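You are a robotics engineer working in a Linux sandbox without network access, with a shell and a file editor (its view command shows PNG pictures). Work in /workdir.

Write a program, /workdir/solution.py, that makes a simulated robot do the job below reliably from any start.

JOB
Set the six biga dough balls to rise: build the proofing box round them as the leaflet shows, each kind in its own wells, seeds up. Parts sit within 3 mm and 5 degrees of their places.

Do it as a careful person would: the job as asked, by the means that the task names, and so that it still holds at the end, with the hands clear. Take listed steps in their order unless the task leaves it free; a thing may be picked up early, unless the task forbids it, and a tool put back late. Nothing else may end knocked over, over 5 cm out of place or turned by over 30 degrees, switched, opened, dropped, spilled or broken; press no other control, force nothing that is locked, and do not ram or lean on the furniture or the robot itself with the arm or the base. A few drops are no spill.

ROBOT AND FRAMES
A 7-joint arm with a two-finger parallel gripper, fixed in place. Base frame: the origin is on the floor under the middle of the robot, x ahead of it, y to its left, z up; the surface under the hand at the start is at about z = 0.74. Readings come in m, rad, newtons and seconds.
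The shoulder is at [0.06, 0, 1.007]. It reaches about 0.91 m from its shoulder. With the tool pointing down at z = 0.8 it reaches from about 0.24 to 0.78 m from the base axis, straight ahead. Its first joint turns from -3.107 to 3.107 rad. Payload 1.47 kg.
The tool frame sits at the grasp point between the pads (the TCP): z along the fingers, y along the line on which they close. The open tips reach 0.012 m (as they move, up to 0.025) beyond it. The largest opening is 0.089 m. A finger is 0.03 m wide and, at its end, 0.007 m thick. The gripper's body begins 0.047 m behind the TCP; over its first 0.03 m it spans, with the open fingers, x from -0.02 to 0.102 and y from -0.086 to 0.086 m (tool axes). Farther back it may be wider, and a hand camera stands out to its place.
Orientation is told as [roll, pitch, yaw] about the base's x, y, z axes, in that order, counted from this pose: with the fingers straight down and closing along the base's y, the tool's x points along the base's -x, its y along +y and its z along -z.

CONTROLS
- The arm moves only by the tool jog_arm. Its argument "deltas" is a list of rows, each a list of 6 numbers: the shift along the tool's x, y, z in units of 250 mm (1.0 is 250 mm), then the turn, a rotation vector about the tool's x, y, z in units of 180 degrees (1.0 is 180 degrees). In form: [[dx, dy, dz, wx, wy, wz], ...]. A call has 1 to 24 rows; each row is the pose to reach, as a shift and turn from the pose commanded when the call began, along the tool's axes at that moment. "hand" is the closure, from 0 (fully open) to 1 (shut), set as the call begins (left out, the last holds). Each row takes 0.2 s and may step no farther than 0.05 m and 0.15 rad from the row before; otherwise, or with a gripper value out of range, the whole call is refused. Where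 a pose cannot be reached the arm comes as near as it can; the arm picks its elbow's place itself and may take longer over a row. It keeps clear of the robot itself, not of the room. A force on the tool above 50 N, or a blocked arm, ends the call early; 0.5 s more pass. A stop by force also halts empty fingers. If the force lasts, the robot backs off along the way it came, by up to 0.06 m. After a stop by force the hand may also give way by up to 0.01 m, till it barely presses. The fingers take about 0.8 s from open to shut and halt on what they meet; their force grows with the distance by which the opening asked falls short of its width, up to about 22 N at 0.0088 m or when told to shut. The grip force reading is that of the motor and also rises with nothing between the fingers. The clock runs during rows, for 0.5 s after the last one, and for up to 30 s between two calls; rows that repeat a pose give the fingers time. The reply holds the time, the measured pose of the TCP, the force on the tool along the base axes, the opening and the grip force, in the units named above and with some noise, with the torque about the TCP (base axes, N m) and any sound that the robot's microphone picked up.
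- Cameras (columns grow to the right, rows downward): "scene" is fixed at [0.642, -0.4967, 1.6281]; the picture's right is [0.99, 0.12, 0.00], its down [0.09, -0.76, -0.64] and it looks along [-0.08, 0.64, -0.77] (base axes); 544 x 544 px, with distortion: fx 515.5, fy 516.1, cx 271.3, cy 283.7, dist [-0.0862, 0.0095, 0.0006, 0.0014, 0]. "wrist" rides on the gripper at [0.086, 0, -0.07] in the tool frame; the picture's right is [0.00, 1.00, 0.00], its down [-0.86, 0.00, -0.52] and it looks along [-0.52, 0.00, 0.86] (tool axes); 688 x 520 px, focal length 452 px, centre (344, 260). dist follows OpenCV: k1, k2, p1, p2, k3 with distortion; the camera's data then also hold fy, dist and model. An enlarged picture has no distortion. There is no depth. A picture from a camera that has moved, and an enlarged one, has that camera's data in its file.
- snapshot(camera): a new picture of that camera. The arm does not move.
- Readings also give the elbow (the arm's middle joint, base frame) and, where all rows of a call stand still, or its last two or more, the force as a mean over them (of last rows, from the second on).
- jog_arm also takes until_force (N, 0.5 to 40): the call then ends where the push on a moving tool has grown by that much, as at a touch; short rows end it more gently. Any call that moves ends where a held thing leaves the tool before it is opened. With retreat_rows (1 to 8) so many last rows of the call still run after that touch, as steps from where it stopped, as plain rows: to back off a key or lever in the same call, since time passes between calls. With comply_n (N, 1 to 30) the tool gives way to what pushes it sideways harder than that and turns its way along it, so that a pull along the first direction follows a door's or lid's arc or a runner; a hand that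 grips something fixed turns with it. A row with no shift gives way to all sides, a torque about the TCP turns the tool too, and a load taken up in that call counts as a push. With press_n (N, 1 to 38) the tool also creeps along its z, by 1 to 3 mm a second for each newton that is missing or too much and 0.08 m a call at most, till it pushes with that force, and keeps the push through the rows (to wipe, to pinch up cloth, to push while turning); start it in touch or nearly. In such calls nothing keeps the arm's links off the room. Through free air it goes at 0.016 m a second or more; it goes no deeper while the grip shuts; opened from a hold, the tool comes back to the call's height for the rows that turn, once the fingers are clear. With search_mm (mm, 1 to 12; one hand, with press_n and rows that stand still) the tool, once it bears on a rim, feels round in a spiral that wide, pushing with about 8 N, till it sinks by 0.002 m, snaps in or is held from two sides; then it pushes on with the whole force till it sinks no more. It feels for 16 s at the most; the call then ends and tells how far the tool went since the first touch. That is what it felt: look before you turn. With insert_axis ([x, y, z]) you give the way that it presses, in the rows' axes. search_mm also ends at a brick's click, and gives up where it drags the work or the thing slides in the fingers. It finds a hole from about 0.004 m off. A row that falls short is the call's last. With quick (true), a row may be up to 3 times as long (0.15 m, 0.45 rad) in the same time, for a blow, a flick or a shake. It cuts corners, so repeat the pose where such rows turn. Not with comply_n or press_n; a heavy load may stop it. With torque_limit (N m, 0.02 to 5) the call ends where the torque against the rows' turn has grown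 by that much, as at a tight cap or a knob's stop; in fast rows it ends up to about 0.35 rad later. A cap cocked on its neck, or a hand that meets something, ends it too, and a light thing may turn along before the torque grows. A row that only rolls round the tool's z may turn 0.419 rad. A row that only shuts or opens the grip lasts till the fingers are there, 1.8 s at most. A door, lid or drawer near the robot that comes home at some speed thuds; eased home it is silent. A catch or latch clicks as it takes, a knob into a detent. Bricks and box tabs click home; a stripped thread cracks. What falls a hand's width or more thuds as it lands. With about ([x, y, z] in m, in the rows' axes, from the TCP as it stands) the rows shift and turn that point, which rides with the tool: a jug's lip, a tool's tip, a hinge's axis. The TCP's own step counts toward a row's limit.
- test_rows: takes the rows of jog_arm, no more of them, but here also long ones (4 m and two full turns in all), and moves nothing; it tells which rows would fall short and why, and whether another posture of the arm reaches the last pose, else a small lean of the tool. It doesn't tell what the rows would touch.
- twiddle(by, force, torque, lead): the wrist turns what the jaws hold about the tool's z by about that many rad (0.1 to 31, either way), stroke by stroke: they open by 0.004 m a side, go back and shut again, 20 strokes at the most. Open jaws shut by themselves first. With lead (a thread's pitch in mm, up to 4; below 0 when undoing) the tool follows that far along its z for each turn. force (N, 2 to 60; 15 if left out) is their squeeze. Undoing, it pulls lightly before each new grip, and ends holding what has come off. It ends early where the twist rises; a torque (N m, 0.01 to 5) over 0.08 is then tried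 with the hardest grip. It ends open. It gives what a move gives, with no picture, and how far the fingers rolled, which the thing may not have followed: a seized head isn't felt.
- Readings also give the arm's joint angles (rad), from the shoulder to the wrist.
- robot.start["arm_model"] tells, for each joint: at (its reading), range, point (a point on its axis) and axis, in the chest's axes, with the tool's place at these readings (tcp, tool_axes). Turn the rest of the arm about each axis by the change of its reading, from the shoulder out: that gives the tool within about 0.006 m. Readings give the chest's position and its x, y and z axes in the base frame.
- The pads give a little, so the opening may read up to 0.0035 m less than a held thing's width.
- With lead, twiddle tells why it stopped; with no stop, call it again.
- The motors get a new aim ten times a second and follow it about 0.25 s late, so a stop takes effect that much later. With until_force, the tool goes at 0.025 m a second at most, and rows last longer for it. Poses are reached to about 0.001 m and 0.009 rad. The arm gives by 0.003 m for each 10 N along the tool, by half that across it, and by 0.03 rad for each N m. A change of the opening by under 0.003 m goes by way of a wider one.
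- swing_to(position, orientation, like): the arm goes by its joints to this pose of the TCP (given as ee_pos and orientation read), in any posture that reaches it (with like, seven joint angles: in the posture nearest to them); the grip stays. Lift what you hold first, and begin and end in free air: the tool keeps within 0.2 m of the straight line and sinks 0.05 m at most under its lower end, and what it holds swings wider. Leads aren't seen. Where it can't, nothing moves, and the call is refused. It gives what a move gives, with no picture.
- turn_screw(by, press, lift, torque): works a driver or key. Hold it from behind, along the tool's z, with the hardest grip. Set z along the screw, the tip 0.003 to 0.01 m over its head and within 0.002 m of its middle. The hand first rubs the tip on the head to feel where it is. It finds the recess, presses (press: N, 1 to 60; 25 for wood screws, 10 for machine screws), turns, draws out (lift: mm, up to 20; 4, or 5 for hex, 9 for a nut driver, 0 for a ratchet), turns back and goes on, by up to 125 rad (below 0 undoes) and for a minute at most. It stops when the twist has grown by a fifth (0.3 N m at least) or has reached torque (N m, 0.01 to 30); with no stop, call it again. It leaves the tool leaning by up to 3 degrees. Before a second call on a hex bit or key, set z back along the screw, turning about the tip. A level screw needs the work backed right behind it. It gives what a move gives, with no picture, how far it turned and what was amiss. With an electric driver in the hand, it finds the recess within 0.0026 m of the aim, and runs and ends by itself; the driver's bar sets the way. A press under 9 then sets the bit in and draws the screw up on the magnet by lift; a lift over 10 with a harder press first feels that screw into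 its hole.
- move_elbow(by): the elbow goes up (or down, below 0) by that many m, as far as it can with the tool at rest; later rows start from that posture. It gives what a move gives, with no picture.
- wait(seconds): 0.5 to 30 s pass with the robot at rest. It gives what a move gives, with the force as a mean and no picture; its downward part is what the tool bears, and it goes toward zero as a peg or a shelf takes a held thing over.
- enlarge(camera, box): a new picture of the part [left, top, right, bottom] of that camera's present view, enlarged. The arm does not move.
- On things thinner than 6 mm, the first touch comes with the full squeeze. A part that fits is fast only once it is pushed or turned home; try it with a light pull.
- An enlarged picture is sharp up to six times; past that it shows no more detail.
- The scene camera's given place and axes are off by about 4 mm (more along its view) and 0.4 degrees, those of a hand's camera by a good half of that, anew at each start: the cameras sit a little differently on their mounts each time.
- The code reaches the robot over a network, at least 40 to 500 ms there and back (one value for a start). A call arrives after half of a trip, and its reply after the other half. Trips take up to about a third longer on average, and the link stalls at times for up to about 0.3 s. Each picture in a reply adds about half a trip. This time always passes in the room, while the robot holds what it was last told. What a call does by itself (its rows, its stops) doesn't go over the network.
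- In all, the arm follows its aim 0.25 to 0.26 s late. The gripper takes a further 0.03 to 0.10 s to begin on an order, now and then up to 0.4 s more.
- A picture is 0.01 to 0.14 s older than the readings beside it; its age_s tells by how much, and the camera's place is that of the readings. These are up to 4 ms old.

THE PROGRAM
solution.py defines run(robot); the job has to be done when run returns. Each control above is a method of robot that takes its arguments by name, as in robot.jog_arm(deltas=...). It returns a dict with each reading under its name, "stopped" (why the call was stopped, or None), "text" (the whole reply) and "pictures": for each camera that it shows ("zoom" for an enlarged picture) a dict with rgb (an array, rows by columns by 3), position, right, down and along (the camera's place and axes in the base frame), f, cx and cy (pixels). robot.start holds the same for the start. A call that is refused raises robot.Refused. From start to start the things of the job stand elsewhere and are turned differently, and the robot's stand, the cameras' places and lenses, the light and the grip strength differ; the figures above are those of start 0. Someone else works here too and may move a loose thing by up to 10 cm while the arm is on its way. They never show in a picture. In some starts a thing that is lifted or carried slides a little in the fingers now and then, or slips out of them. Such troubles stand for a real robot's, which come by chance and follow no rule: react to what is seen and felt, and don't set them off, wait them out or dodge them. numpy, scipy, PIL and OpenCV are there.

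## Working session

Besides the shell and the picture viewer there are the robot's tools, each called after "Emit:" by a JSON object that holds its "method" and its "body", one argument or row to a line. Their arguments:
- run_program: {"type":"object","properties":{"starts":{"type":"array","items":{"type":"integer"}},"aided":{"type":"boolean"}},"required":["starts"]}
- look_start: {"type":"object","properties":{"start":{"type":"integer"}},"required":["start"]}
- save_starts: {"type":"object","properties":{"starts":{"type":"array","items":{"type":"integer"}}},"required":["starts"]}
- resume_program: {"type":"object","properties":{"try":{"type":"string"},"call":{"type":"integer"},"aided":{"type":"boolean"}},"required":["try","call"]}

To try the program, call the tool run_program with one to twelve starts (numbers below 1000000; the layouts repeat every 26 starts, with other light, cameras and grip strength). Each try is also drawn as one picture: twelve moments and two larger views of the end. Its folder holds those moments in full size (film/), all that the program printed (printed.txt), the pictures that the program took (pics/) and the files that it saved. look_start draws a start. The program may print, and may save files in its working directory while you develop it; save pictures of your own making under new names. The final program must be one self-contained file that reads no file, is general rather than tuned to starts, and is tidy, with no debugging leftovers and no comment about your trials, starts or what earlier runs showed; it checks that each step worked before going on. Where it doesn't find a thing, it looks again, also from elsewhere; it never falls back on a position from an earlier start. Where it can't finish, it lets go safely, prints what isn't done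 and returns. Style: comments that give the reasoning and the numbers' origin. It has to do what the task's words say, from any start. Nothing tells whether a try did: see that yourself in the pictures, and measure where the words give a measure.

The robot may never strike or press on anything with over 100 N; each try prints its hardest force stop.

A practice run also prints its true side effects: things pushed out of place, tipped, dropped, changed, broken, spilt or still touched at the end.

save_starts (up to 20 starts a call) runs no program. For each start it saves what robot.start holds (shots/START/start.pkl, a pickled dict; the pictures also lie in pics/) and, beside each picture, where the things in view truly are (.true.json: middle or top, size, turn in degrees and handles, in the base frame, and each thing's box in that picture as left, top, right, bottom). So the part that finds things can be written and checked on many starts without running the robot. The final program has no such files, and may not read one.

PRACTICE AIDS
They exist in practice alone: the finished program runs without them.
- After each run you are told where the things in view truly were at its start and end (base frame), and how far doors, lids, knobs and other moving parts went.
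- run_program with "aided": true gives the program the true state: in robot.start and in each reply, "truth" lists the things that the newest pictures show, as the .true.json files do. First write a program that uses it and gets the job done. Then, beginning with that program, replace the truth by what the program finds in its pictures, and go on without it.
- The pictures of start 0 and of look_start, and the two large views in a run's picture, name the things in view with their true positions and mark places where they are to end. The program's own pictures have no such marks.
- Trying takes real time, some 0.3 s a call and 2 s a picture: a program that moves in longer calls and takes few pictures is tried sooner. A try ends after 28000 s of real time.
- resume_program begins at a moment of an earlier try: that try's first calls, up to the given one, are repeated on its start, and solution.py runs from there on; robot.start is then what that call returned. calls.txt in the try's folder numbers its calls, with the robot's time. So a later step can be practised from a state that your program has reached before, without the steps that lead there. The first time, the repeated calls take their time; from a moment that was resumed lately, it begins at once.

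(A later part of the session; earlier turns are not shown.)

```bash
cd /workdir/dev; cat src/30_shapes.py src/40_parts.py
```

```text
# --------------------------------------------------------------------------------------
# Shapes
# --------------------------------------------------------------------------------------

def along(a, b, spacing):
    """Evenly spaced points between a and b, half a space in from the ends."""
    count = max(int(round(np.linalg.norm(b - a) / spacing)), 1)
    return a + ((np.arange(count) + 0.5) / count)[:, None] * (b - a)


class Solid:
    """A convex body, with points along its edges from which its outline is chosen."""

    def __init__(self, corners):
        self.corners = np.asarray(corners, float)
        hull = ConvexHull(self.corners)
        self.faces = self.corners[hull.simplices]
        self.planes = np.unique(hull.equations.round(7), axis=0)
        self.middle = self.corners.mean(0)
        self.radius = np.linalg.norm(self.corners - self.middle, axis=1).max()
        rows = []
        for face, neighbours in enumerate(hull.neighbors):
            for k, other in enumerate(neighbours):
                n1, n2 = hull.equations[[face, other], :3]
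                if other > face and n1 @ n2 < 0.99999:
                    a, b = np.delete(self.faces[face], k, axis=0)
                    rows += [(p, unit(b - a), n1, n2) for p in along(a, b, 1.5 * MM)]
        self.edges = np.array(rows)

    def outline(self, eye):
        """Rows of (point, tangent, outward direction) on the outline seen from eye."""
        point, tangent, n1, n2 = self.edges.transpose(1, 0, 2)
        sight = eye - point
        rim = (np.sum(n1 * sight, 1) > 0) != (np.sum(n2 * sight, 1) > 0)
        return np.stack([point, tangent, n1 + n2], 1)[rim]

    def entry(self, eye, points):
        """Where the rays from eye to the points enter: 1 at the point, inf for a miss."""
        rays, result = points - eye, np.full(len(points), np.inf)
        near = np.linalg.norm(np.cross(unit(rays), self.middle - eye), axis=1) < self.radius
        height = self.planes[:, :3] @ eye + self.planes[:, 3]
        rate = rays[near] @ self.planes[:, :3].T
        t = -height / np.where(np.abs(rate) < 1e-12, 1e-12, rate)
        enter = np.where(rate <= -1e-12, t, 0).max(1)
        leave = np.where(rate > -1e-12, t, np.inf).min(1)
        result[near] = np.where(enter < leave, enter, np.inf)
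        return result

    def surface(self, spacing):
        """Points all over the surface."""
        points = []
        for a, b, c in self.faces:
            n = int(max(np.linalg.norm([b - a, c - a, c - b], axis=1)) / spacing) + 1
            i, j = np.triu_indices(n + 1)
            points.append(a + np.outer(i / n, b - a) + np.outer(1 - j / n, c - a))
        points = np.vstack(points)
        return points[np.unique((points / spacing).round(), axis=0, return_index=True)[1]]


def block(x, y, z, bevel=0.0):
    """A box from three (low, high) pairs in mm."""
    corners = np.array(list(itertools.product(x, y, z)), float)
    inward = bevel * np.sign(corners.mean(0) - corners)
    return Solid(np.vstack([corners + inward * (1 - axis) for axis in np.eye(3)]) * MM)


def lathe(profile, sides=32, x=0.0, y=0.0):
    """A round body from (radius, height) pairs in mm."""
    return Solid(np.array([(*p, z) for r, z in profile for p in circle(r, x, y, sides)]) * MM)


def marked(corners, z, sign=1, closed=True):
    """Edge points of a level polygon (mm). With sign 1 the polygon's left side, its inside
    when it runs anticlockwise, is the brighter one."""
    corners = np.array([(x, y, z) for x, y in corners]) * MM
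    ends = np.roll(corners, -1, 0) if closed else corners[1:]
    return np.array([(p, unit(b - a), sign * np.cross(unit(b - a), UP))
                     for a, b in zip(corners, ends) for p in along(a, b, 1.5 * MM)])


def rectangle(x, y):
    (x0, x1), (y0, y1) = sorted(x), sorted(y)
    return [(x0, y0), (x1, y0), (x1, y1), (x0, y1)]


def circle(radius, x=0.0, y=0.0, sides=48):
    angles = np.arange(sides) * 2 * np.pi / sides
    return np.c_[x + radius * np.cos(angles), y + radius * np.sin(angles)]


GREY, BLUE = (0.33, 0.33, 0.33), (-1, 0, 1)


def coloured(rows, colour):
    return np.concatenate([rows, np.broadcast_to(colour, (len(rows), 1, 3))], 1)


class Shape:
    """What a part looks like and how much room it takes.

    solids give its outline; colour is the mix of R, G and B that is higher on the part than
    beside it (0: any change of colour is an edge). marks are further edges of that colour,
    shades those between bright and dark. rough tells how exact the edges are (mm)."""

    def __init__(self, solids, colour, marks=(), shades=(), outlined=True, bulk=(), rough=0.2,
                 spacing=3):
        self.solids, self.colour, self.outlined, self.rough = solids, colour, outlined, rough * MM
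        self.marks = np.vstack([np.zeros((0, 4, 3))] + [coloured(rows, colour) for rows in marks]
                               + [coloured(rows, GREY) for rows in shades])
        self.cloud = np.vstack([s.surface(spacing * MM) for s in [*solids, *bulk]])
        self.box = np.array([self.cloud.min(0), self.cloud.max(0)])
        self.corners = np.array(list(itertools.product(*self.box.T)))
        self.middle, self.radius = self.box.mean(0), np.linalg.norm(self.box[1] - self.box[0]) / 2

    def entry(self, eye, points):
        if not (unit(points - eye) @ (self.middle - eye) + 1e-9).clip(0).max(initial=0) ** 2 \
                > np.sum(np.square(self.middle - eye)) - self.radius ** 2:
            return np.full(len(points), np.inf)         # all rays pass far from the part
        return np.min([s.entry(eye, points) for s in self.solids], axis=0)

    def edges(self, eye):
        """Rows of (point, tangent, outward direction, colour) on the edges that can be seen
        from eye, all in the part's own frame."""
        rows = self.marks
        if self.outlined:
            outline = np.vstack([s.outline(eye) for s in self.solids])
            point, tangent, outward = outline.transpose(1, 0, 2)
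            side = unit(np.cross(tangent, point - eye))
            side *= np.sign(np.sum(side * outward, 1))[:, None]
            # An outline counts only where the part does not go on beside it.
            alone = np.isinf(np.minimum(self.entry(eye, point + 0.3 * MM * side),
                                        self.entry(eye, point + 1.5 * MM * side)))
            rows = np.vstack([rows, coloured(np.stack([point, tangent, side], 1)[alone], self.colour)])
        reach = np.linalg.norm(rows[:, 0] - eye, axis=1)
        return rows[(1 - self.entry(eye, rows[:, 0])) * reach < 1.0 * MM]


# Sizes in mm, measured on the parts with the hand's camera. Each part's origin is the
# middle of its underside, with x along its length.
CORNERS = ((1, 1), (-1, 1), (-1, -1), (1, -1))
PLATE_TOP, POST_TOP = 20.0, 118.0


def mirrored(x, y):
    """A rectangle of the first quadrant, repeated in all four."""
    return [(sx * np.array(x), sy * np.array(y)) for sx, sy in CORNERS]


def make_base():
    """Plate and posts. Each post has two slots between thin lips."""
    tops = (mirrored((109.5, 123), (79.5, 93))
            + mirrored((102.5, 109.5), (79.5, 82.3)) + mirrored((102.5, 109.5), (88.7, 93))
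            + mirrored((109.5, 112.3), (72.5, 79.5)) + mirrored((118.7, 123), (72.5, 79.5)))
    solids = [block((-123, 123), (-93, 93), (0, PLATE_TOP), 1.3)]
    solids += [block(x, y, (PLATE_TOP, POST_TOP)) for x, y in tops]
    rim = [(102.5, 93), (102.5, 88.7), (109.5, 88.7), (109.5, 82.3), (102.5, 82.3),
           (102.5, 79.5), (109.5, 79.5), (109.5, 72.5), (112.3, 72.5), (112.3, 79.5),
           (118.7, 79.5), (118.7, 72.5), (123, 72.5), (123, 93)]
    marks = [marked(np.array(rim) * (sx, sy), POST_TOP, sx * sy) for sx, sy in CORNERS]
    seat = [(84.5, 38.5), (101, 38.5), (101, 61.5), (84.5, 61.5), (84.5, 57.7), (97, 57.7),
            (97, 42.3), (84.5, 42.3)]
    corner = [(61, 12), (65, 12), (65, 32), (45, 32), (45, 28), (61, 28)]
    for (rim, top), (sx, sy) in itertools.product(((seat, 29.7), (corner, 25.7)), CORNERS):
        marks.append(marked(np.array(rim) * (sx, sy), top, sx * sy))
    marks.append(marked(rectangle((-123.2, 123.2), (-93.2, 93.2)), PLATE_TOP - 1.3))
    return Shape(solids, (0.5, 0, 0.5), marks, outlined=False)


def make_pan():
    """A floor, a thin wall, and a ring round each well. The metal mirrors the room, so only
    the flat tops of wall and rings, which are always bright, are used as edges."""
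    solids = [block((-101, 101), (-71, 71), (0, 3))]
    for s in (1, -1):
        solids += [block((-100, 100), (s * 71, s * 73), (0, 23.7)),
                   block((s * 101, s * 103), (-70, 70), (0, 23.7))]
    marks = []
    for out, sign in ((2.1, 1), (-0.1, -1)):
        for s in (1, -1):
            marks += [marked(s * np.array([(88, 71 + out), (-88, 71 + out)]), 23.7, sign, False),
                      marked(s * np.array([(101 + out, -58), (101 + out, 58)]), 23.7, sign, False)]
    for x, y in itertools.product((-WELL_X, 0, WELL_X), (-WELL_Y, WELL_Y)):
        solids.append(lathe([(28, 3), (28, 8.4)], 12, x, y))
        marks += [marked(circle(27.9, x, y), 8.4), marked(circle(25.9, x, y), 8.4, -1)]
    return Shape(solids, GREY, marks, outlined=False)


def make_pane(length):
    """The blue bars along the top and the sides; the glass between them can hardly be seen.

    Seen from above, only the lower ends and the dark seams between the bars tell where the
    pane is lengthwise. They are short, so they are counted several times."""
    x, y = length / 2, (-2.5, 2.5)
    bars = [block((-x, x), y, (86, 98)), block((-x, 12 - x), y, (0, 98)), block((x - 12, x), y, (0, 98))]
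    ends = [marked([(s * x, -2), (s * x, 2)], 0, s, False) for s in (1, -1)]
    seams = [marked([(at + 0.2 * s, -2), (at + 0.2 * s, 2)], 98, -s, False)
             for at in (x - 12, 12 - x) for s in (1, -1)]
    return Shape(bars, BLUE, 6 * ends, 3 * seams, bulk=[block((-x, x), (-1, 1), (0, 98))])


def make_lid():
    """The blue frame, with a bevel down to the glass, and the knob's pale top with its hole.
    A lip 9 mm deep under the frame drops into the box."""
    rings = [(np.array(CORNERS) * (x, y), z) for x, y, z in
             ((123.2, 93.1, 9), (123.2, 93.1, 13.75), (105, 75, 13.75), (103.4, 73.4, 13))]
    bars = [Solid(np.array([(*ring[k + j], z) for j in (-1, 0) for ring, z in rings]) * MM)
            for k in range(4)]
    knob = [marked(circle(17.1), KNOB_TOP), marked(circle(3.25), KNOB_TOP - 2, -1)]
    return Shape(bars, BLUE, shades=3 * knob, rough=0.4,
                 bulk=[block((-109, 109), (-79, 79), (0, 13)), lathe([(17.2, 13), (17.2, KNOB_TOP)])])


WELL_X, WELL_Y, WELL_FLOOR, KNOB_TOP = 64.2, 33.0, 3.0, 37.4
BASE, PAN, LID = make_base(), make_pan(), make_lid()
LONG_PANE, SHORT_PANE = make_pane(217), make_pane(157)
TILE = Shape([block((-60, 60), (-27, 27), (0, 17), 0.9)], (1, -1, 0), rough=0.3)
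RAIL = Shape([block((-96, 96), (-7, 7), (0, 20), 0.6)], (1, 0, -1))
BALL = Shape([lathe([(16.5, 0), (21.8, 4), (24.2, 9), (24.8, 14), (24, 20), (20.8, 27),
                     (15.3, 32.5), (8, 35.7), (1, 36.5)])], 0, rough=0.6)
THERMOMETER = Shape([lathe([(0.9, 0), (2.5, 2.3), (2.5, 58.5)], 16),
                     lathe([(19.6, 58.5), (21, 60), (21, 70.5), (19.2, 71.8)], 48)],
                    0, shades=[marked(circle(19.1), 71.8)])
THERMOMETER_HEAD = np.array([0, 0, 65]) * MM
BLOCK = Shape([block((-24, 24), (-24, 24), (0, 65))], (1, -1, 0))
RACK = Shape([block((-58, 58), (-76, 76), (0, 32))], (1, 0, -1), rough=1.5)
BOARD = Shape([block((-120, 120), (-77.5, 77.5), (0, 12))], (1, -1, 0))
LEAFLET = Shape([Solid(np.array([(x, y, z) for x in (-210, 210)
                                 for y, z in ((-40, 0), (94, 265), (152, 0))]) * MM)],
                (1, -1, 1), spacing=8)      # its origin lies 40 mm in from its front edge
```

```bash
cd /workdir/dev; cat src/50_vision.py src/55_match.py
```

```text
# --------------------------------------------------------------------------------------
# Pictures, and fitting shapes to them
# --------------------------------------------------------------------------------------

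def hand_boxes(gap):
    """The hand as (low corner, high corner) boxes in the tool frame, in m."""
    g, tip = gap / 2 / MM, tip_depth(gap) / MM
    spread = 52 + 34 * gap / FULL_GAP
    boxes = []
    for s in (1, -1):
        boxes += [((-16, 16), (s * g, s * (g + 7.5)), (tip - 41, tip)),             # pad
                  ((-9, 9), (s * g, s * (g + 14.5)), (tip - 41, tip - 8.5)),        # its back
                  ((-14, 14), (s * g, s * (g + 19)), (tip - 56, tip - 40)),         # knuckle
                  ((-10, 10), (s * g, s * (g + 36)), (-60, tip - 52))]              # link
    boxes += [((-10, 10), (-spread, spread), (-95, tip - 59)),                      # outer links
              ((-28, 28), (-53, 53), (-100, -47)), ((-42, 42), (-55, 55), (-290, -100)),
              ((28, 112), (-15, 15), (-128, -66)),                                  # camera
              ((-56, -28), (-18, 18), (-124, -83))]                                 # rear box
    return np.sort(np.array(boxes, float), axis=2).transpose(0, 2, 1) * MM


class Lens:
    """The correction from a camera's reported pose to its true one, and its colour cast."""

    def __init__(self):
        self.fix, self.cast = np.eye(4), np.zeros(2, np.float32)

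    def balance(self, views):
        """Takes the green of the table as the zero of all hues."""
        hues = np.vstack([view.hues[view.free > 0][::7] for view in views])
        self.cast = np.median(hues[(hues < -0.04).all(1)], axis=0)


def blurred(image, sigma):
    return cv2.GaussianBlur(image, (0, 0), sigma)


def despeckled(image, size):
    """The image without its bright specks of up to size pixels."""
    size = int(np.clip(size, 3, 41)) | 1
    return cv2.morphologyEx(image, cv2.MORPH_OPEN,
                            cv2.getStructuringElement(cv2.MORPH_ELLIPSE, (size, size)))


class View:
    """One picture, with the camera's pose and the hand's at that moment."""

    def __init__(self, reading, camera, lens):
        picture = reading["pictures"][camera]
        self.lens, self.tool, self.gap = lens, tool_pose(reading), reading["finger_gap"]
        self.rgb = blurred(picture["rgb"].astype(np.float32), 0.6)
        # Ratios of colours stay the same in light and shade, hence the logarithm.
        self.log = np.log(self.rgb + 6)
        self.hues = self.log[..., ::2] - self.log[..., 1:2]
        axes = np.column_stack([picture["right"], picture["down"], picture["along"]])
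        self.reported = pose(picture["position"], Rotation.from_matrix(axes).as_matrix())
        self.focal = np.array([picture["f"], picture.get("fy", picture["f"])])
        self.centre = np.array([picture["cx"], picture["cy"]]) - 0.5
        self.size = np.array(self.rgb.shape[1::-1])
        self.load = []                      # (shape, pose) of what the hand holds
        self.free = np.ones(self.rgb.shape[:2], np.uint8)
        for low, high in hand_boxes(self.gap)[:8]:
            corners = list(itertools.product(*zip(low - 1.5 * MM, high + 1.5 * MM)))
            pixels, depth = self.project(apply(self.tool, corners))
            if depth.min() > 0:
                cv2.fillConvexPoly(self.free, cv2.convexHull(pixels.astype(np.int32)), 0)

    @property
    def camera(self):
        return self.reported @ self.lens.fix

    @property
    def eye(self):
        return self.camera[:3, 3]

    def project(self, points):
        local = apply(inverse(self.camera), points)
        depth = local[..., 2]
        return self.centre + self.focal * local[..., :2] / np.maximum(depth, 1e-3)[..., None], depth

    def on_level(self, pixels, z):
        """The points at height z that the pixels show."""
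        flat = (np.asarray(pixels, float) - self.centre) / self.focal
        rays = np.concatenate([flat, np.ones_like(flat[..., :1])], -1) @ self.camera[:3, :3].T
        return self.eye + rays * ((z - self.eye[2]) / rays[..., 2:])

    def cover(self, parts):
        """A mask of the pixels that the parts, given as (shape, pose), take up."""
        mask = np.zeros_like(self.free)
        for shape, where in parts:
            for solid in shape.solids:
                pixels, depth = self.project(apply(where, solid.corners))
                if depth.min() > 0.01:
                    cv2.fillConvexPoly(mask, cv2.convexHull(pixels.round().astype(np.int32)), 1)
        return cv2.dilate(mask, np.ones((5, 5), np.uint8))

    def shows(self, points, border=3):
        """Which points lie in the picture and not behind a finger."""
        pixels, depth = self.project(points)
        good = (depth > 0.02) & ((pixels > border) & (pixels < self.size - 1 - border)).all(-1)
        u, v = pixels[good].round().astype(int).T
        good[good] = self.free[v, u] > 0
        return good


def sample(image, pixels):
    pixels = pixels.astype(np.float32)
    return cv2.remap(image, pixels[..., 0], pixels[..., 1], cv2.INTER_LINEAR,
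                     borderMode=cv2.BORDER_REPLICATE)


def visible_edges(view, shape, where, hiding, most=700):
    """The shape's edge points that the view shows; hiding lists (shape, pose) in the way."""
    rows = shape.edges(apply(inverse(where), view.eye))
    rows = rows[view.shows(apply(where, rows[:, 0]))]
    rows = rows[::len(rows) // most + 1]
    for other, place in [*hiding, *view.load]:
        if len(rows):
            back = inverse(place)
            rows = rows[other.entry(apply(back, view.eye), apply(back @ where, rows[:, 0])) > 0.995]
    return rows


def edge_normals(view, where, rows):
    """For each edge point, the direction in the picture that leads outward across it."""
    points = apply(where, rows[:, 0])
    tangent, outward = (view.project(points + 1e-4 * rows[:, k] @ where[:3, :3].T)[0]
                        - view.project(points)[0] for k in (1, 2))
    normal = unit(tangent)[:, ::-1] * (1, -1)
    return normal * np.where(np.sum(normal * outward, 1) < 0, -1, 1)[:, None]


def find_edges(view, where, rows, window):
    """Looks across each expected edge, within window pixels, for the steepest step.

    Returns the pixels found, the outward normals and the steps' strengths (0 for none)."""
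    pixels, normal = view.project(apply(where, rows[:, 0]))[0], edge_normals(view, where, rows)
    tangent = normal[:, ::-1] * (1, -1)
    offsets = np.arange(-window - 1, window + 1.01, 0.5)
    across = pixels[:, None] + offsets[:, None] * normal[:, None]
    profile = sum(sample(view.rgb, across + k * tangent[:, None]) for k in (-1.2, 0, 1.2)) / 3
    fall = profile[:, :-2] - profile[:, 2:]
    fall = np.where(rows[:, 3].any(1, keepdims=True), np.sum(fall * rows[:, 3:], 2),
                    np.linalg.norm(fall, axis=2))
    left, middle, right = fall[:, :-2], fall[:, 1:-1], fall[:, 2:]
    offsets = offsets[2:-2]
    peaks = np.where((middle >= left) & (middle > right), np.maximum(middle, 0), 0)
    best = np.argmax(peaks * np.exp(-0.7 * (offsets / window) ** 2), axis=1)
    index = np.arange(len(rows)), best
    bend = np.minimum(left[index] - 2 * middle[index] + right[index], -1e-6)
    found = offsets[best] + 0.5 * np.clip(0.5 * (left[index] - right[index]) / bend, -0.5, 0.5)
    return pixels + found[:, None] * normal, normal, peaks[index]


WEAKEST_EDGE = 2.5                        # grey levels per pixel; the grain stays below it

# A pose matched to pictures. support tells from 0 to 1 how well all its edges were found,
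# firm the same for those that most surely tell whether it is still there.
Fit = namedtuple("Fit", "where support firm")


def fit(shape, where, views, slack, reach, hiding=(), frame=None, lens_slack=(0,) * 6):
    """Moves a shape until its edges lie on those in the views, first looking reach (m) far.

    slack holds how far it may be from the first guess, as three shifts (m) and three turns
    (rad) along the axes of frame; a 0 holds that direction. With lens_slack the camera's
    mounting is fitted too."""
    frame = pose(where[:3, 3]) if frame is None else frame
    slack = np.r_[slack, lens_slack]
    free, lens = slack > 0, views[0].lens
    first, first_fix, state = where, lens.fix, np.zeros(12)
    for number, share in enumerate((1, 0.7, 0.45, 0.25, 0, 0)):
        if number % 2 == 0:
            edges = [visible_edges(view, shape, where, hiding) for view in views]
        matches, strength, window = [], [], []
        for view, rows in zip(views, edges):
            if len(rows):
                # Errors count in pixels, or in the shape's own roughness where that is more.
                scale = view.focal[0] / np.median(view.project(apply(where, rows[:, 0]))[1])
                least = max(1.0, shape.rough * scale)
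                wide = max(share * reach * scale, 2 * least)
                pixels, normal, step = find_edges(view, where, rows, wide)
                matches.append((view, rows[:, 0], pixels, normal / least))
                strength, window = np.r_[strength, step], np.r_[window, [wide / least] * len(rows)]
        if not matches:
            lens.fix = first_fix
            return Fit(first, 0, 0)
        weight = (strength > WEAKEST_EDGE) * np.minimum(strength / (np.median(strength) + 1), 1)
        for cut in (window, window * 0.7, np.maximum(window * 0.5, 1.2)):
            errors, jacobians = [], []
            for view, local, pixels, normal in matches:
                points = apply(where, local)
                seen = apply(inverse(view.camera), points)
                errors.append(np.sum(normal * (pixels - view.project(points)[0]), 1))
                pull = normal * view.focal / seen[:, 2:]
                pull = np.c_[pull, -np.sum(pull * seen[:, :2], 1) / seen[:, 2]]
                in_frame = pull @ view.camera[:3, :3].T @ frame[:3, :3]
                lever = apply(inverse(frame), points) - state[:3]
                jacobians.append(np.c_[in_frame, np.cross(lever, in_frame),
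                                       -pull, -np.cross(seen, pull)])
            error, jacobian = np.concatenate(errors), np.vstack(jacobians)[:, free]
            # Neighbouring edge points share their errors, so each counts for little.
            w = 0.3 * weight * np.maximum(1 - (error / cut) ** 2, 0) ** 2
            prior = 1 / slack[free] ** 2
            state[free] += np.linalg.solve(jacobian.T @ (w[:, None] * jacobian) + np.diag(prior),
                                           jacobian.T @ (w * error) - prior * state[free])
            where = frame @ pose(state[:3], turn(state[3:6])) @ inverse(frame) @ first
            lens.fix = first_fix @ pose(state[6:9], turn(state[9:]))
    # A part that has slid along its length still matches its long edges, so both sorts of
    # edge must be found, and in the newest view, before its place is trusted.
    found = (np.abs(error) < 1.2) & (weight > 0)
    newest, lengthwise = found[len(found) - len(edges[-1]):], np.abs(edges[-1][:, 1, 0]) > 0.7
    firm = min(newest[sort].sum() / max(sort.sum(), 8) for sort in (lengthwise, ~lengthwise))
    return Fit(where, found.sum() / max(len(found), 100), firm)


SEED_LINE = 14 * MM                       # the seeds reach down to about a ball's widest part


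def outline_scores(view, shape, where, shifts, hiding, width):
    """For each shift of a shape, how well its edges stand out in the view (0 to 1), and the
    share of them that can be seen. Colours are compared width (m) either side of an edge."""
    rows = visible_edges(view, shape, where, hiding, most=110)
    if len(rows) < 12:
        return np.zeros((2, len(shifts)))
    points = apply(where, rows[:, 0])
    pixels, depth = view.project(points + shifts[:, None])
    scale = view.focal[0] / np.median(depth)
    normal = edge_normals(view, where, rows) * max(width * scale, 1.0)
    # Only the part of the picture that is needed gets filtered.
    low = np.clip(pixels.min((0, 1)) - 8 * MM * scale, 0, view.size - 8).astype(int)
    high = np.clip(pixels.max((0, 1)) + 8 * MM * scale, 8, view.size).astype(int)
    image, at = view.log[low[1]:high[1], low[0]:high[0]], pixels - low

    def contrast(picture):
        picture = blurred(picture, 0.5 * max(width * scale, 1.0))
        step = sample(picture, at - normal) - sample(picture, at + normal)
        grey = step.mean(2, keepdims=True)
        size = np.sqrt(np.square(grey[..., 0]) + 4 * np.square(step - grey).sum(2))
        return size / (size + 0.1)          # a faint edge counts nearly as much as a sharp one

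    score = contrast(image)
    if shape is BALL:
        # Seeds make edges everywhere. So the seeded part is judged without its specks, and
        # specks beyond the outline show that it is in the wrong place.
        plain = despeckled(image, SPECK * scale)
        specks = blurred(np.minimum((image - plain).mean(2), 0.3), MM * scale)
        score = np.where(rows[:, 0, 2] > SEED_LINE, contrast(plain), score)
        score -= 2 * sample(specks, at + unit(normal) * 3 * MM * scale)
    seen = sample(view.free, pixels) * ((pixels > 2) & (pixels < view.size - 3)).all(2)
    return np.array([(score * seen).sum(1) / np.maximum(seen.sum(1), 0.7 * len(rows)),
                     np.full(len(shifts), min(len(rows) / 60, 1))])


def search(shape, where, views, spans, hiding=(), axes=np.eye(3), finest=0.5 * MM):
    """Tries all shifts within spans (m, along axes), first on a coarse grid, then on finer
    ones round the best. Unlike fit, this cannot be caught by a wrong edge nearby."""
    spans, step = np.array(spans, float), max(max(spans) / 8, 2 * MM)
    while True:
        steps = [step * np.arange(-n, n + 1) for n in np.floor(spans / step + 0.5)]
        shifts = np.stack(np.meshgrid(*steps), -1).reshape(-1, 3) @ axes.T
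        score, share = np.stack([outline_scores(view, shape, where, shifts, hiding,
                                                max(0.6 * step, MM)) for view in views], 1)
        mean = (score * share).sum(0) / np.maximum(share.sum(0), 1)
        where = shifted(where, shifts[mean.argmax()])
        if step <= finest:
            return Fit(where, mean.max(), score[-1, mean.argmax()])
        spans, step = np.minimum(spans, step), step / 2
```

```bash
cd /workdir/dev; cat src/60_kinds.py src/65_find.py
```

```text
# --------------------------------------------------------------------------------------
# Kinds of things, and how each is held
# --------------------------------------------------------------------------------------

class Grip:
    """A way to hold a part: the tool's pose in the part's frame, and the width held.

    The pads' middle line runs through point, and the tips end that far beyond it (mm).
    A hand that leans outward reaches farther, so a light part may be taken with the pads
    askew by some degrees; it turns flat to them as it comes free."""

    def __init__(self, point, beyond, width, yaw, pitch=0, roll=0, askew=0, cost=0.0):
        axes = tool_axes(yaw * DEG, pitch * DEG) @ turn((roll * DEG, 0, 0))
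        self.width, self.cost = width * MM, cost + bool(askew) + abs(askew) / 10
        depth = beyond * MM - tip_depth(self.width)
        self.tool = pose(np.array(point) * MM + depth * axes[:, 2], axes)
        pivot = pose((0, 0, -depth))
        self.taking = self.tool @ pivot @ pose(axes=turn((askew * DEG, 0, 0))) @ inverse(pivot)


def end_grips(offset, z, beyonds, width, askews=(0,)):
    """Grips across a long part, so far from its middle that the camera sees one end."""
    return [Grip((-s * offset, 0, z), beyond, width, 90 - 90 * s, pitch, askew=askew,
                 cost=0.2 * (beyonds[0] - beyond) + abs(pitch) / 6)
            for s in (1, -1) for beyond in beyonds for pitch in (0, 18, -18) for askew in askews]


ASKEW = (0, 5, -5, 9, -9, 13, -13, 17, -17, 21, -21)

# Tints as ranges of log(red / green) and log(blue / green), both less the table's, and of
# how speckled the surface is. Measured on the parts, with a margin.
SPECK = 5.5 * MM            # the size of the dough's specks between the seeds
ANY = (-9, 9)
GREEN = ((-0.09, 0.08), (-0.1, 0.1), ANY)
PALE = ((0.09, 0.23), (0.11, 0.3), ANY)
STEELY = ((0.03, 0.23), (0.05, 0.33), ANY)      # steel also mirrors some of the table
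WOODEN = ((0.24, 0.55), (-0.4, 0.03), ANY)
FLOURY = ((0.1, 0.5), (-0.3, 0.27), ANY)
BRICK_RED = ((0.57, 1), (-0.35, 0), ANY)
SKY_BLUE = ((-0.5, -0.08), (0.15, 0.55), ANY)
DOUGHY = ((0.1, 0.24), (0.02, 0.22), (-9, 0.04))
BLUE_SEEDS = ((0.09, 0.25), (0.11, 0.36), (0.07, 9))
BROWN_SEEDS = ((0.27, 0.65), (-0.18, 0.15), (0.07, 9))


class Kind:
    """count: how many there are. face: the height at which the tint shows from above (mm).
    levels: the heights over the table at which it may stand (mm). turns: how many turns about its z leave it the same. entry: how deep it goes into its
    seat (mm). The slacks tell how far a picture may correct its pose at rest and in the hand,
    in mm and mrad."""

    def __init__(self, name, count, shape, tint, face, grips=(), turns=2, entry=0, doubt=0.7,
                 levels=(0,),
                 rest_slack=(8, 8, 1, 2, 2, 80), hand_slack=(4, 0.7, 3, 8, 60, 8)):
        self.name, self.count, self.shape, self.grips = name, count, shape, grips
        self.tint, self.face, self.entry, self.doubt = tint, face * MM, entry * MM, doubt * MM
        self.proof = 0.53 if shape is BALL else 0.45    # the support that tells it from look-alikes
        self.levels = TABLE + np.array(levels) * MM
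        self.turns = [level(0, 0, 0, 2 * np.pi * k / turns) for k in range(turns)]
        self.rest_slack, self.hand_slack = np.array(rest_slack) * MM, np.array(hand_slack) * MM


class Thing:
    def __init__(self, kind):
        self.kind, self.where = kind, np.eye(4)
        self.lost = True                    # where is not to be trusted
        self.host = self.seat = None        # the thing that it has been set in, and its place there

    def rides_on(self, other):
        return self.host is not None and (self.host is other or self.host.rides_on(other))

    @property
    def cloud(self):
        return apply(self.where, self.kind.shape.cloud)


def ball_kind(name, tint):
    grips = [Grip((0, 0, z), 3, 48, yaw, pitch, roll, cost=cost) for yaw in range(0, 360, 15)
             for pitch in (0, 12, 24, 30, 36, 45, -12, -24)
             for z, roll, cost in ((16, 0, 0), (18.5, 0, 0.7), (18.5, 11, 1), (18.5, -11, 1))]
    return Kind(f"{name} dough ball", 2, BALL, tint, 26, grips, turns=24,
                rest_slack=(8, 8, 8, 0, 0, 0), hand_slack=(4, 1, 3, 0, 0, 0))


def thermometer_grips():
    """The head is held by its rim, leaning so that the camera sees the stem from the side.

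    If it lies on its face, only the pads' lower corners reach down to the rim. Held by its
    faces it cannot go into the lid, but it can be fetched from far out."""
    grips = []
    for yaw in range(0, 360, 15):
        grips += [Grip((0, 0, 65), beyond, 42, yaw, -lean, cost=(11 - beyond) / 4)
                  for lean in (0, 15, 27, 36, 45, 60, 72, 90, 105, 120) for beyond in (11, 7)]
        grips += [Grip((0, 0, 49.5), 11.5, 42, yaw, -lean, cost=1) for lean in (122, 128)]
        for roll, askew in itertools.product((90, -90), (0, 12, -12, 22, -22, 32, -32)):
            off_centre = turn(UP * yaw * DEG) @ (0, 13 * np.sign(roll), 65)
            grips.append(Grip(off_centre, 8, 13, yaw, roll=roll, askew=askew, cost=1))
    return grips


def pane_kind(name, shape):
    """The camera stands 86 mm out from the fingers and has to see the pane's end face. Grips
    nearer to the end, or leaning along the pane, reach farther where the stand is askew."""
    grips = [Grip((s * (from_end - shape.box[1, 0] / MM), 0, 92), 18, 5, 90 - 90 * s, pitch, cost=cost)
             for from_end, pitch, cost in ((72, 0, 0), (48, 0, 0.5), (48, -18, 1)) for s in (1, -1)]
    return Kind(name, 2, shape, SKY_BLUE, 94, grips, entry=98, levels=(8,),
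                rest_slack=(8, 8, 1, 20, 4, 80))


K_BASE = Kind("proofing box base", 1, BASE, PALE, 20)
K_TILE = Kind("terracotta warming tile", 1, TILE, BRICK_RED, 14, end_grips(0, 11, [7, 4], 54), entry=6)
K_RAIL = Kind("wooden rail", 2, RAIL, WOODEN, 14, end_grips(24, 14, [10, 7, 4], 14, ASKEW), entry=10)
K_PAN = Kind("roll pan", 1, PAN, PALE, 20, [Grip((x, s * 72, 11), 0, 2, yaw, cost=abs(x) / 30)
                               for x in (0, -25, 25) for s in (1, -1) for yaw in (0, 180)],
             hand_slack=(4, 1.5, 3, 60, 40, 15))
FLOURED = ball_kind("floured", DOUGHY)
POPPY = ball_kind("poppy seed", BLUE_SEEDS)
FLAX = ball_kind("flax seed", BROWN_SEEDS)
K_LONG = pane_kind("long side pane", LONG_PANE)
K_SHORT = pane_kind("short side pane", SHORT_PANE)
PANES = (K_LONG, K_SHORT)
K_LID = Kind("proofing box lid", 1, LID, SKY_BLUE, 13,
             [Grip((0, 0, 28), 10.5 - abs(pitch) / 6, 34.4, yaw, pitch,
                   cost=0.3 * (yaw % 180 == 0) + abs(pitch) / 10)
              for yaw in range(0, 360, 90) for pitch in (0, 18, -18)],
             entry=8, hand_slack=(4, 1, 3, 20, 60, 60))
K_THERMOMETER = Kind("dial thermometer", 1, THERMOMETER, STEELY, 20, thermometer_grips(),
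                     turns=24, entry=58.5, doubt=3, levels=(0, 55), rest_slack=(8, 8, 4, 150, 150, 150),
                     hand_slack=(4, 1, 4, 40, 150, 40))
K_RACK = Kind("pane stand", 1, RACK, WOODEN, 28)
K_BLOCK = Kind("thermometer block", 1, BLOCK, WOODEN, 45, turns=4)
K_BOARD = Kind("floured board", 1, BOARD, FLOURY, 12)
K_LEAFLET = Kind("leaflet", 1, LEAFLET, PALE, 10, turns=1)

# The order in which things are looked for: those found first rule out look-alikes.
KINDS = (K_BASE, K_PAN, K_LID, K_TILE, K_LEAFLET, K_LONG, K_SHORT, K_RACK, K_RAIL,
         POPPY, FLAX, FLOURED, K_BOARD, K_BLOCK, K_THERMOMETER)


# --------------------------------------------------------------------------------------
# Finding things
# --------------------------------------------------------------------------------------

CELL = 4 * MM               # the grid of the maps that show the table from above


def likeness(view, tint, scale):
    """From 0 to 1, how well each pixel fits a tint; scale is in pixels per metre."""
    hues, specks = view.hues - view.lens.cast, 0
    if tint[2] != ANY:
        grey = view.log[..., 1]
        specks = blurred(np.minimum(grey - despeckled(grey, SPECK * scale), 0.3), 3 * MM * scale)
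        hues = blurred(hues, 2 * MM * scale)
    return np.prod([np.clip(np.minimum(value - low, high - value) / 0.04 + 0.5, 0, 1)
                    * np.ones_like(view.free, np.float32)
                    for value, (low, high) in zip((hues[..., 0], hues[..., 1], specks), tint)], 0)


class Overhead:
    """A part of the table as seen from straight above, pieced together from views."""

    def __init__(self, views, outline):
        """outline holds points on the table; things are looked for within their hull."""
        self.views, self.corner = views, outline.min(0) - 0.1
        self.size = tuple(int(side / CELL) for side in outline.max(0) + 0.1 - self.corner)
        self.within = np.zeros(self.size[::-1], np.uint8)
        cv2.fillConvexPoly(self.within, cv2.convexHull(self.cells(outline)), 1)

    def cells(self, points):
        return ((points[..., :2] - self.corner) / CELL).round().astype(np.int32)

    def place(self, column, row):
        return self.corner + CELL * np.array([column, row]).T

    def bare_table(self):
        """Points at which the views show the table's green; stray green elsewhere is left out."""
        green = cv2.erode(np.uint8(self.map(GREEN, TABLE) > 0.2), np.ones((3, 3), np.uint8))
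        _, patch = cv2.connectedComponents(cv2.dilate(green, np.ones((21, 21), np.uint8)))
        if not green.any():
            raise Trouble("the table is not seen")
        return self.place(*np.nonzero(green & (patch == np.bincount(patch[green > 0]).argmax()))[::-1])

    def map(self, tint, z, known=()):
        """+0.5 where the views show the tint at height z, -0.5 where not, 0 where unseen.

        Pixels that show a known thing count against the tint, but only a little, as that
        thing may be hiding the one looked for."""
        total = 0
        cells = np.array([[CELL, 0, self.corner[0]], [0, CELL, self.corner[1]], [0, 0, z], [0, 0, 1]])
        for view in self.views:
            taken = view.cover([*known, *view.load])
            match = likeness(view, tint, view.focal[0] / (view.eye[2] - z)) * (1 - taken) - 0.5
            weight = view.free * (1 - np.float32(0.8) * taken)
            lens = np.vstack([np.c_[np.diag(view.focal), view.centre], (0, 0, 1)])
            total += cv2.warpPerspective(np.dstack([match * weight, weight]).astype(np.float32),
                                         lens @ inverse(view.camera)[:3] @ cells, self.size,
                                         flags=cv2.INTER_LINEAR | cv2.WARP_INVERSE_MAP)
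        return total[..., 0] / np.maximum(total[..., 1], 0.2)

    def sightings(self, kind, z, known, most):
        """(score, pose) where the kind's footprint has its tint and the surroundings do not."""
        tinted = self.map(kind.tint, z + kind.face, known)
        radius = np.hypot(*kind.shape.corners.T[:2]).max()
        half = int(radius / CELL) + 5
        yaws = np.arange(0, 2 * np.pi / len(kind.turns), max(2 * CELL / radius, 4 * DEG))
        scores = []
        for yaw in yaws:
            inside = np.zeros((2 * half + 1,) * 2, np.uint8)
            for solid in kind.shape.solids:
                flat = apply(level(0, 0, 0, yaw), solid.corners)[:, :2] / CELL + half
                cv2.fillConvexPoly(inside, cv2.convexHull((16 * flat).astype(np.int32)), 1, shift=4)
            around = cv2.dilate(inside, np.ones((7, 7), np.uint8)) - inside
            kernel = np.float32(inside / inside.sum() - around / around.sum())
            scores.append(cv2.filter2D(tinted, -1, kernel, borderType=cv2.BORDER_CONSTANT))
        best, which, found = np.max(scores, 0) * self.within, np.argmax(scores, 0), []
        while len(found) < most and best.max() > 0.1:
            row, column = np.unravel_index(best.argmax(), best.shape)
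            found.append((best.max(), level(*self.place(column, row), z, yaws[which[row, column]])))
            span = np.maximum(0.9 * kind.shape.box[1, :2], 0.02)
            spent = apply(found[-1][1], [(*span * c, 0) for c in CORNERS])
            cv2.fillConvexPoly(best, self.cells(spent), 0)
        return found

    def identify(self, kind, known, count, riders=()):
        """The poses of up to count things of a kind, the surest first. known lists the (shape,
        pose) of other things, riders those of what sits in this one, in its own frame."""
        carrier = {BALL: BOARD, THERMOMETER: BLOCK}.get(kind.shape)
        masks = [part for part in known if part[0] is not carrier]
        spare = 10 if kind is FLOURED else 2        # flour on the board has the same tint
        matches = []
        for z in kind.levels:
            for tinted, where in self.sightings(kind, z, masks, count + spare):
                hiding = known + [(shape, where @ seat) for shape, seat in riders]
                matches.append((tinted, pin_down(kind, where, self.views, hiding)))
        found = []
        for tinted, match in sorted(matches, key=lambda m: -m[0] - 2 * m[1].support):
            note("   cand", kind.name, tinted, match.support, match.where[:3, 3] / MM)
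            if match.support > kind.proof and all(distance(match.where, w) > 0.03 for w in found):
                found.append(match.where)
        return found[:count]


def thermometer_rests(x, y, ways=4):
    """The ways in which the thermometer can rest with its head over a point: on its rim and
    its stem's tip, on its rim alone, on its face, and upright on the block."""
    for tilt, height, headings in ((72, 22, 24), (90, 21, 24), (180, 6.5, 1), (0, 71.5, 1))[:ways]:
        for k in range(headings):
            axes = turn(UP * 2 * np.pi * k / headings) @ turn((0, tilt * DEG, 0))
            yield pose(np.array([x, y, TABLE + height * MM]) - axes @ THERMOMETER_HEAD, axes)


def pin_down(kind, where, views, hiding):
    """Matches a kind's edges to the views, from a sighting that may be a centimetre off."""
    views = [view for view in views if view.shows(apply(where, kind.shape.corners)).mean() > 0.2]
    if not views:
        return Fit(where, 0, 0)
    if kind.shape is BALL:
        return search(BALL, at_height(where, TABLE + 6 * MM), views, (0.014, 0.014, 0.006), hiding)
    if kind is K_THERMOMETER:
        tried = [search(THERMOMETER, rest, views[-3:], (14 * MM, 14 * MM, 0), hiding, finest=2 * MM)
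                 for rest in thermometer_rests(*where[:2, 3])]
        fits = [fit(THERMOMETER, t.where, views, (0.003, 0.003, 0.002, 0.04, 0.04, 0.15), 3 * MM,
                    hiding, pose(apply(t.where, THERMOMETER_HEAD)))
                for t in sorted(tried, key=lambda t: -t.support)[:6]]
        return max(fits, key=lambda f: f.support)
    for reach in (12 * MM, 4 * MM):
        found = fit(kind.shape, where, views, kind.rest_slack * (2, 2, 1, 1, 1, 1), reach, hiding,
                    level(*where[:3, 3], yaw_of(where)))
        where = found.where
    return found
```

```bash
cd /workdir/dev; cat src/70_cell.py src/75_watch.py
```

```text
# --------------------------------------------------------------------------------------
# Getting about without touching anything
# --------------------------------------------------------------------------------------

CAMERA_AT = np.array([0.086, 0, -0.07])    # the hand's camera in the tool frame
CAMERA_LEAN = 31.1 * DEG                   # between its line of sight and the fingers
OVERHEAD = 15 * MM                         # room kept over the tallest part on the way


def looking_at(target, reach, yaw, pitch=CAMERA_LEAN):
    """The tool's pose that puts target in the middle of the picture."""
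    axes = tool_axes(yaw, pitch)
    sight = axes @ np.array([-np.sin(CAMERA_LEAN), 0, np.cos(CAMERA_LEAN)])
    return pose(np.asarray(target) - reach * sight - axes @ CAMERA_AT, axes)


def backed(tool, by):
    return shifted(tool, -by * tool[:3, 2])


def lean_of(tool):
    return np.arccos(np.clip(-tool[2, 2], -1, 1))


def box_corners(boxes):
    pick = np.array(list(itertools.product((0, 1), repeat=3)))
    return boxes[:, pick, (0, 1, 2)].reshape(-1, 3)


def box_distance(points, boxes):
    """The least distance between any point and any box."""
    outside = np.maximum(boxes[:, :1] - points, points - boxes[:, 1:])
    return np.sqrt(np.square(np.maximum(outside, 0)).sum(2).min(initial=1.0))


class Cell:
    """The arm, its camera, and what is known to stand on the table."""

    def __init__(self, robot):
        self.robot, self.arm, self.lens = robot, Arm(robot), Lens()
        self.things = [Thing(kind) for kind in KINDS for _ in range(kind.count)]
        self.held = self.in_hand = None     # the thing held, and its pose in the tool frame
        self.table = np.zeros((0, 2))       # points at which the table has been seen bare

    def picture(self):
        view = View({**self.arm.reading, **self.robot.snapshot(camera="wrist")}, "wrist", self.lens)
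        if self.held:
            view.load = [(self.held.kind.shape, view.tool @ self.in_hand)]
        return view

    def others(self, thing):
        return [t for t in self.things if t is not thing and t is not self.held]

    def obstacles(self, besides=None, near=None):
        cloud = np.vstack([np.zeros((0, 3))] + [t.cloud for t in self.others(besides)])
        return cloud if near is None else cloud[np.hypot(*(cloud - near[:3, 3]).T[:2]) < 0.35]

    def room(self, tool, gap, cloud, laden=False):
        """How far the hand, and what it holds if laden, is from the table and the cloud."""
        boxes = hand_boxes(gap)
        corners = apply(tool, box_corners(boxes))
        near = ((cloud > corners.min(0) - 0.03) & (cloud < corners.max(0) + 0.03)).all(1)
        least = min(corners[:, 2].min() - TABLE,
                    box_distance(apply(inverse(tool), cloud[near]), boxes))
        if laden and self.held:
            local = apply(inverse(tool @ self.in_hand), cloud)
            least = min(least, box_distance(local, self.held.kind.shape.box[None]))
        return least

    def ceiling(self):
        """The height above which there is nothing but the leaflet."""
        tops = [(t.kind.shape.corners @ t.where[2, :3]).max() + t.where[2, 3] for t in self.things
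                if t.kind is not K_LEAFLET and t is not self.held]
        return max(tops + [TABLE + POST_TOP * MM]) + OVERHEAD

    def aloft(self, tool, gap, laden):
        """The pose from which the hand can travel: over a load, or back along the fingers."""
        corners = box_corners(hand_boxes(gap))
        if laden and self.held:
            corners = np.vstack([corners, apply(self.in_hand, self.held.kind.shape.corners)])
        short = max(self.ceiling() - apply(tool, corners)[:, 2].min(), 0)
        aside = np.zeros(2) if laden and self.held else tool[:2, 2] / tool[2, 2]
        way = np.r_[aside / max(np.linalg.norm(aside) / 0.7, 1), 1]
        return self.arm.within_reach(shifted(tool, short * way)) if short else tool

    def goes_straight(self, start, goal):
        """Large parts are carried level and in a line; the joints' own way is surer otherwise."""
        return self.held is not None and max(lean_of(start), lean_of(goal)) < 10 * DEG

    def leg(self, start, goal):
        """Poses on the way from start to goal."""
        first, last = self.arm.posture(start), self.arm.posture(goal)
        if last is None:
            return None
        first = self.arm.joints if first is None else first
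        shares = np.linspace(0, 1, int(np.abs(last - first).max() / 0.15) + 6)[1:-1]
        poses = [self.arm.forward(first + s * (last - first))[0] for s in shares]
        if self.goes_straight(start, goal):
            for s, p in zip(shares, poses):
                p[:3, 3] = start[:3, 3] + s * (goal[:3, 3] - start[:3, 3])
        return poses

    def rise(self):
        up = self.aloft(self.arm.aim, self.arm.gap, True)
        if distance(up, self.arm.aim) > 2 * MM:
            self.arm.move(up, step=0.025)

    def travel(self, goal):
        """Goes to a pose aloft: directly, or by a point higher up and nearer to the robot."""
        self.rise()
        start, cloud = self.arm.aim, self.obstacles()
        (a, _), (b, _) = self.arm.bearing(start[:3, 3]), self.arm.bearing(goal[:3, 3])
        routes = [[goal]] + [[raised(start, up), raised(goal, up), goal] for up in (0.03, 0.07)]
        for radius, up, p in itertools.product((0.45, 0.36), (0.04, 0.12), (goal, start)):
            z = max(start[2, 3], goal[2, 3]) + up
            via = pose(self.arm.pivots[0] * (1, 1, 0) + turn(UP * (a + b) / 2) @ (radius, 0, z),
                       tool_axes(yaw_of(p)))
            routes.append([via, goal])
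        for route in routes:
            legs = [self.leg(*ends) for ends in zip([start] + route, route)]
            if all(leg is not None and all(self.room(p, self.arm.gap, cloud, True) > 10 * MM
                                           for p in leg) for leg in legs):
                for p in route:
                    if self.goes_straight(self.arm.aim, p):
                        self.arm.move(p, spin=self.arm.spin_to(p))
                    else:
                        self.arm.swing(p)
                return
        raise Trouble("no free way for the hand")

    def look_at(self, target, reach, heading=None, pitch=CAMERA_LEAN):
        """Takes a picture of target, as nearly from the wanted side and slant as there is room."""
        arm, cloud = self.arm, self.obstacles()
        self.rise()
        if not self.held and arm.asked_gap < FULL_GAP - 3 * MM:
            arm.set_gap(FULL_GAP)
        heading = yaw_of(arm.aim) if heading is None else heading
        changes = sorted(itertools.product(np.arange(-8, 8) * np.pi / 8, np.arange(-3, 2) * 0.25),
                         key=lambda c: abs(c[0]) + 3 * abs(c[1]))
        for turned, tipped in changes:
            tool = looking_at(target, reach, heading + turned, pitch + tipped)
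            tool = raised(tool, self.aloft(tool, arm.gap, True)[2, 3] - tool[2, 3])
            if arm.posture(tool) is not None and self.room(tool, arm.gap, cloud, True) > 25 * MM:
                self.travel(tool)
                return self.picture()
        raise Trouble("no place to look from")


# --------------------------------------------------------------------------------------
# Keeping track of where things are
# --------------------------------------------------------------------------------------

HOST_SLACK = (2 * MM, 2 * MM, 0, 0, 0, 0.008)       # for what has been measured well before
WORKSPACE = np.array([(-0.5, -1.1), (1.2, 1.1)])    # a little more than the arm can reach


class Missing(Trouble):
    def __init__(self, thing):
        super().__init__(f"the {thing.kind.name} is not where it was")
        self.thing, thing.lost = thing, True


def upright_frame(p):
    """The same pose of a round thing, spun about its own axis so that its y is level."""
    axis = p[:3, 2]
    return pose(p[:3, 3], turn(UP * np.arctan2(axis[1], axis[0])) @ turn((0, tilt_of(p), 0)))


class Watcher(Cell):
    def one(self, kind):
        return next(t for t in self.things if t.kind is kind)

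    def in_the_way(self, thing):
        return [(t.kind.shape, t.where) for t in self.others(thing) if not t.lost]

    def relocate(self, thing, where):
        """Notes a thing's new pose; what sits in it has come along."""
        for other in self.things:
            if other.rides_on(thing):
                other.where = where @ inverse(thing.where) @ other.where
        thing.where = upright_frame(where) if thing.kind is K_THERMOMETER else where

    def match(self, thing, where, views, reach, slack=None, sure=0.0):
        """Measures a thing near a pose; None if it is not there. sure asks for more support."""
        if slack is None:
            # What sits in its seat has a known height.
            slack = thing.kind.rest_slack * (1, 1, not thing.host, 1, 1, 1)
        if thing.kind.shape is BALL:
            found = search(BALL, where, views, slack[:3], self.in_the_way(thing))
            return found.where if found.firm > 0.5 + sure / 2 else None
        found = fit(thing.kind.shape, where, views, slack, reach, self.in_the_way(thing),
                    level(*where[:3, 3], yaw_of(where)))
        return found.where if found.support > 0.4 + sure and found.firm > 0.2 + sure else None

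    def refit(self, thing, views, reach=6 * MM, slack=None):
        """Measures a thing anew; if it is not quite where it was, looks round there first."""
        where = self.match(thing, thing.where, views, reach, slack)
        if where is None:
            near = search(thing.kind.shape, thing.where, views[-1:], (0.014, 0.014, 0),
                          self.in_the_way(thing), finest=1 * MM)
            where = self.match(thing, near.where, views[-1:], reach, sure=0.2)
        if where is None:
            raise Missing(thing)
        self.relocate(thing, where)

    def survey(self, offset):
        """Pictures from straight above, along two arcs round the robot as far as the table goes.

        Walls may stand at its edges, so the hand stays well inside the part already seen."""
        arm, views = self.arm, []
        foot = arm.pivots[0] * (1, 1, 0)
        first = arm.bearing(self.robot.start["ee_pos"])[0] + offset
        spots = [foot + turn(UP * (first + 0.38 * k)) @ (radius, 0, TABLE)
                 for k in sorted(range(-7, 8), key=abs) for radius in (0.42, 0.66)]
        open_spots = [0]
        while open_spots:
            spot = spots.pop(open_spots[0])
            try:
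                views.append(self.look_at(spot, 0.54, arm.bearing(spot)[0] + np.pi))
            except Trouble:
                if not views:
                    raise
            self.lens.balance(views)
            bare = Overhead(views, WORKSPACE).bare_table()
            self.table = np.unique(np.vstack([self.table, bare]), axis=0)
            sides = ConvexHull(self.table).equations
            open_spots = sorted((k for k, s in enumerate(spots) if (sides @ (*s[:2], 1)).max() < -0.1),
                                key=lambda k: np.linalg.norm(spots[k] - spot))
        return views

    def seek(self, views, outline):
        """Looks for the lost things in the views, within an outline on the table."""
        overhead = Overhead(views, outline)
        for kind in KINDS:
            lost = [t for t in self.things if t.kind is kind and t.lost]
            if not lost:
                continue
            riders = [t for t in self.things if t.rides_on(lost[0])]
            known = [(t.kind.shape, t.where) for t in self.others(None)
                     if not t.lost and t not in riders]
            seats = [(t.kind.shape, inverse(lost[0].where) @ t.where) for t in riders]
            for thing, where in zip(lost, overhead.identify(kind, known, len(lost), seats)):
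                # Of the turns that look alike, the one nearest to how it stood.
                where = min((where @ turned for turned in kind.turns),
                            key=lambda p: abs(wrap(yaw_of(p) - yaw_of(thing.where))))
                self.relocate(thing, where)
                thing.lost, thing.host, thing.seat = False, None, None
                note("FOUND", kind.name, where[:3, 3] / MM, yaw_of(where) / DEG, tilt_of(where) / DEG)

    def lacking(self):
        return [t for t in self.things if t.lost and (t.kind.grips or t.kind is K_BASE)]

    def confirm(self, views):
        """Measures anew all that stands loose; what is in view but not in its place is lost."""
        for thing in self.others(None):
            if not (thing.lost or thing.host):
                found = pin_down(thing.kind, thing.where, views, self.in_the_way(thing))
                if found.support > thing.kind.proof:
                    self.relocate(thing, found.where)
                elif found.support:
                    note("LOST", thing.kind.name, found.support)
                    thing.lost = True

    def take_stock(self):
        """Looks over the whole table, if need be a second time from other places."""
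        views = []
        for offset in (0, 0.19):
            views += self.survey(offset)
            self.confirm(views)
            self.seek(views, self.table)
            if not self.lacking():
                break
        return views

    def look_round(self, point):
        """Looks for lost things near a point. Another worker moves a thing by 0.1 m at most."""
        near = self.table[np.hypot(*(self.table - point[:2]).T) < 0.25]
        facing, views = self.arm.bearing(point)[0] + np.pi, []
        for side, slant in ((0, 0), (1.3, 20), (-1.3, 20), (np.pi, 10)):
            views.append(self.look_at(point, 0.42, facing + side, CAMERA_LEAN - slant * DEG))
            if len(views) > 1:
                self.seek(views, np.vstack([near, point[:2]]))
                if not self.lacking():
                    return
        self.take_stock()

    def calibrate(self, views):
        """Fits the camera's mounting to the base, seen from all round."""
        base = self.one(K_BASE)
        middle = base.where[:3, 3] + 0.05 * UP
        facing = self.arm.bearing(middle)[0] + np.pi
        close = [self.look_at(middle, 0.33, facing + side, CAMERA_LEAN - slant * DEG)
                 for side, slant in ((-2.2, 15), (-1, 35), (0, 0), (1, 35), (2.2, 15))]
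        base.where = level(*base.where[:2, 3], TABLE, yaw_of(base.where))
        for reach in (8 * MM, 3 * MM):
            base.where = fit(BASE, base.where, views + close, (0.01, 0.01, 0.002, 0, 0, 0.05),
                             reach, lens_slack=[0.003] * 3 + [0.006] * 3).where
        if any(self.match(base, base.where, [view], 3 * MM, HOST_SLACK) is None for view in close):
            self.lens.fix = np.eye(4)
            raise Missing(base)
        for thing in self.others(base):
            if not thing.lost and thing.kind.grips and thing.kind is not K_THERMOMETER:
                found = pin_down(thing.kind, thing.where, views + close, self.in_the_way(thing))
                thing.where = found.where if found.support > 0.45 else thing.where
```

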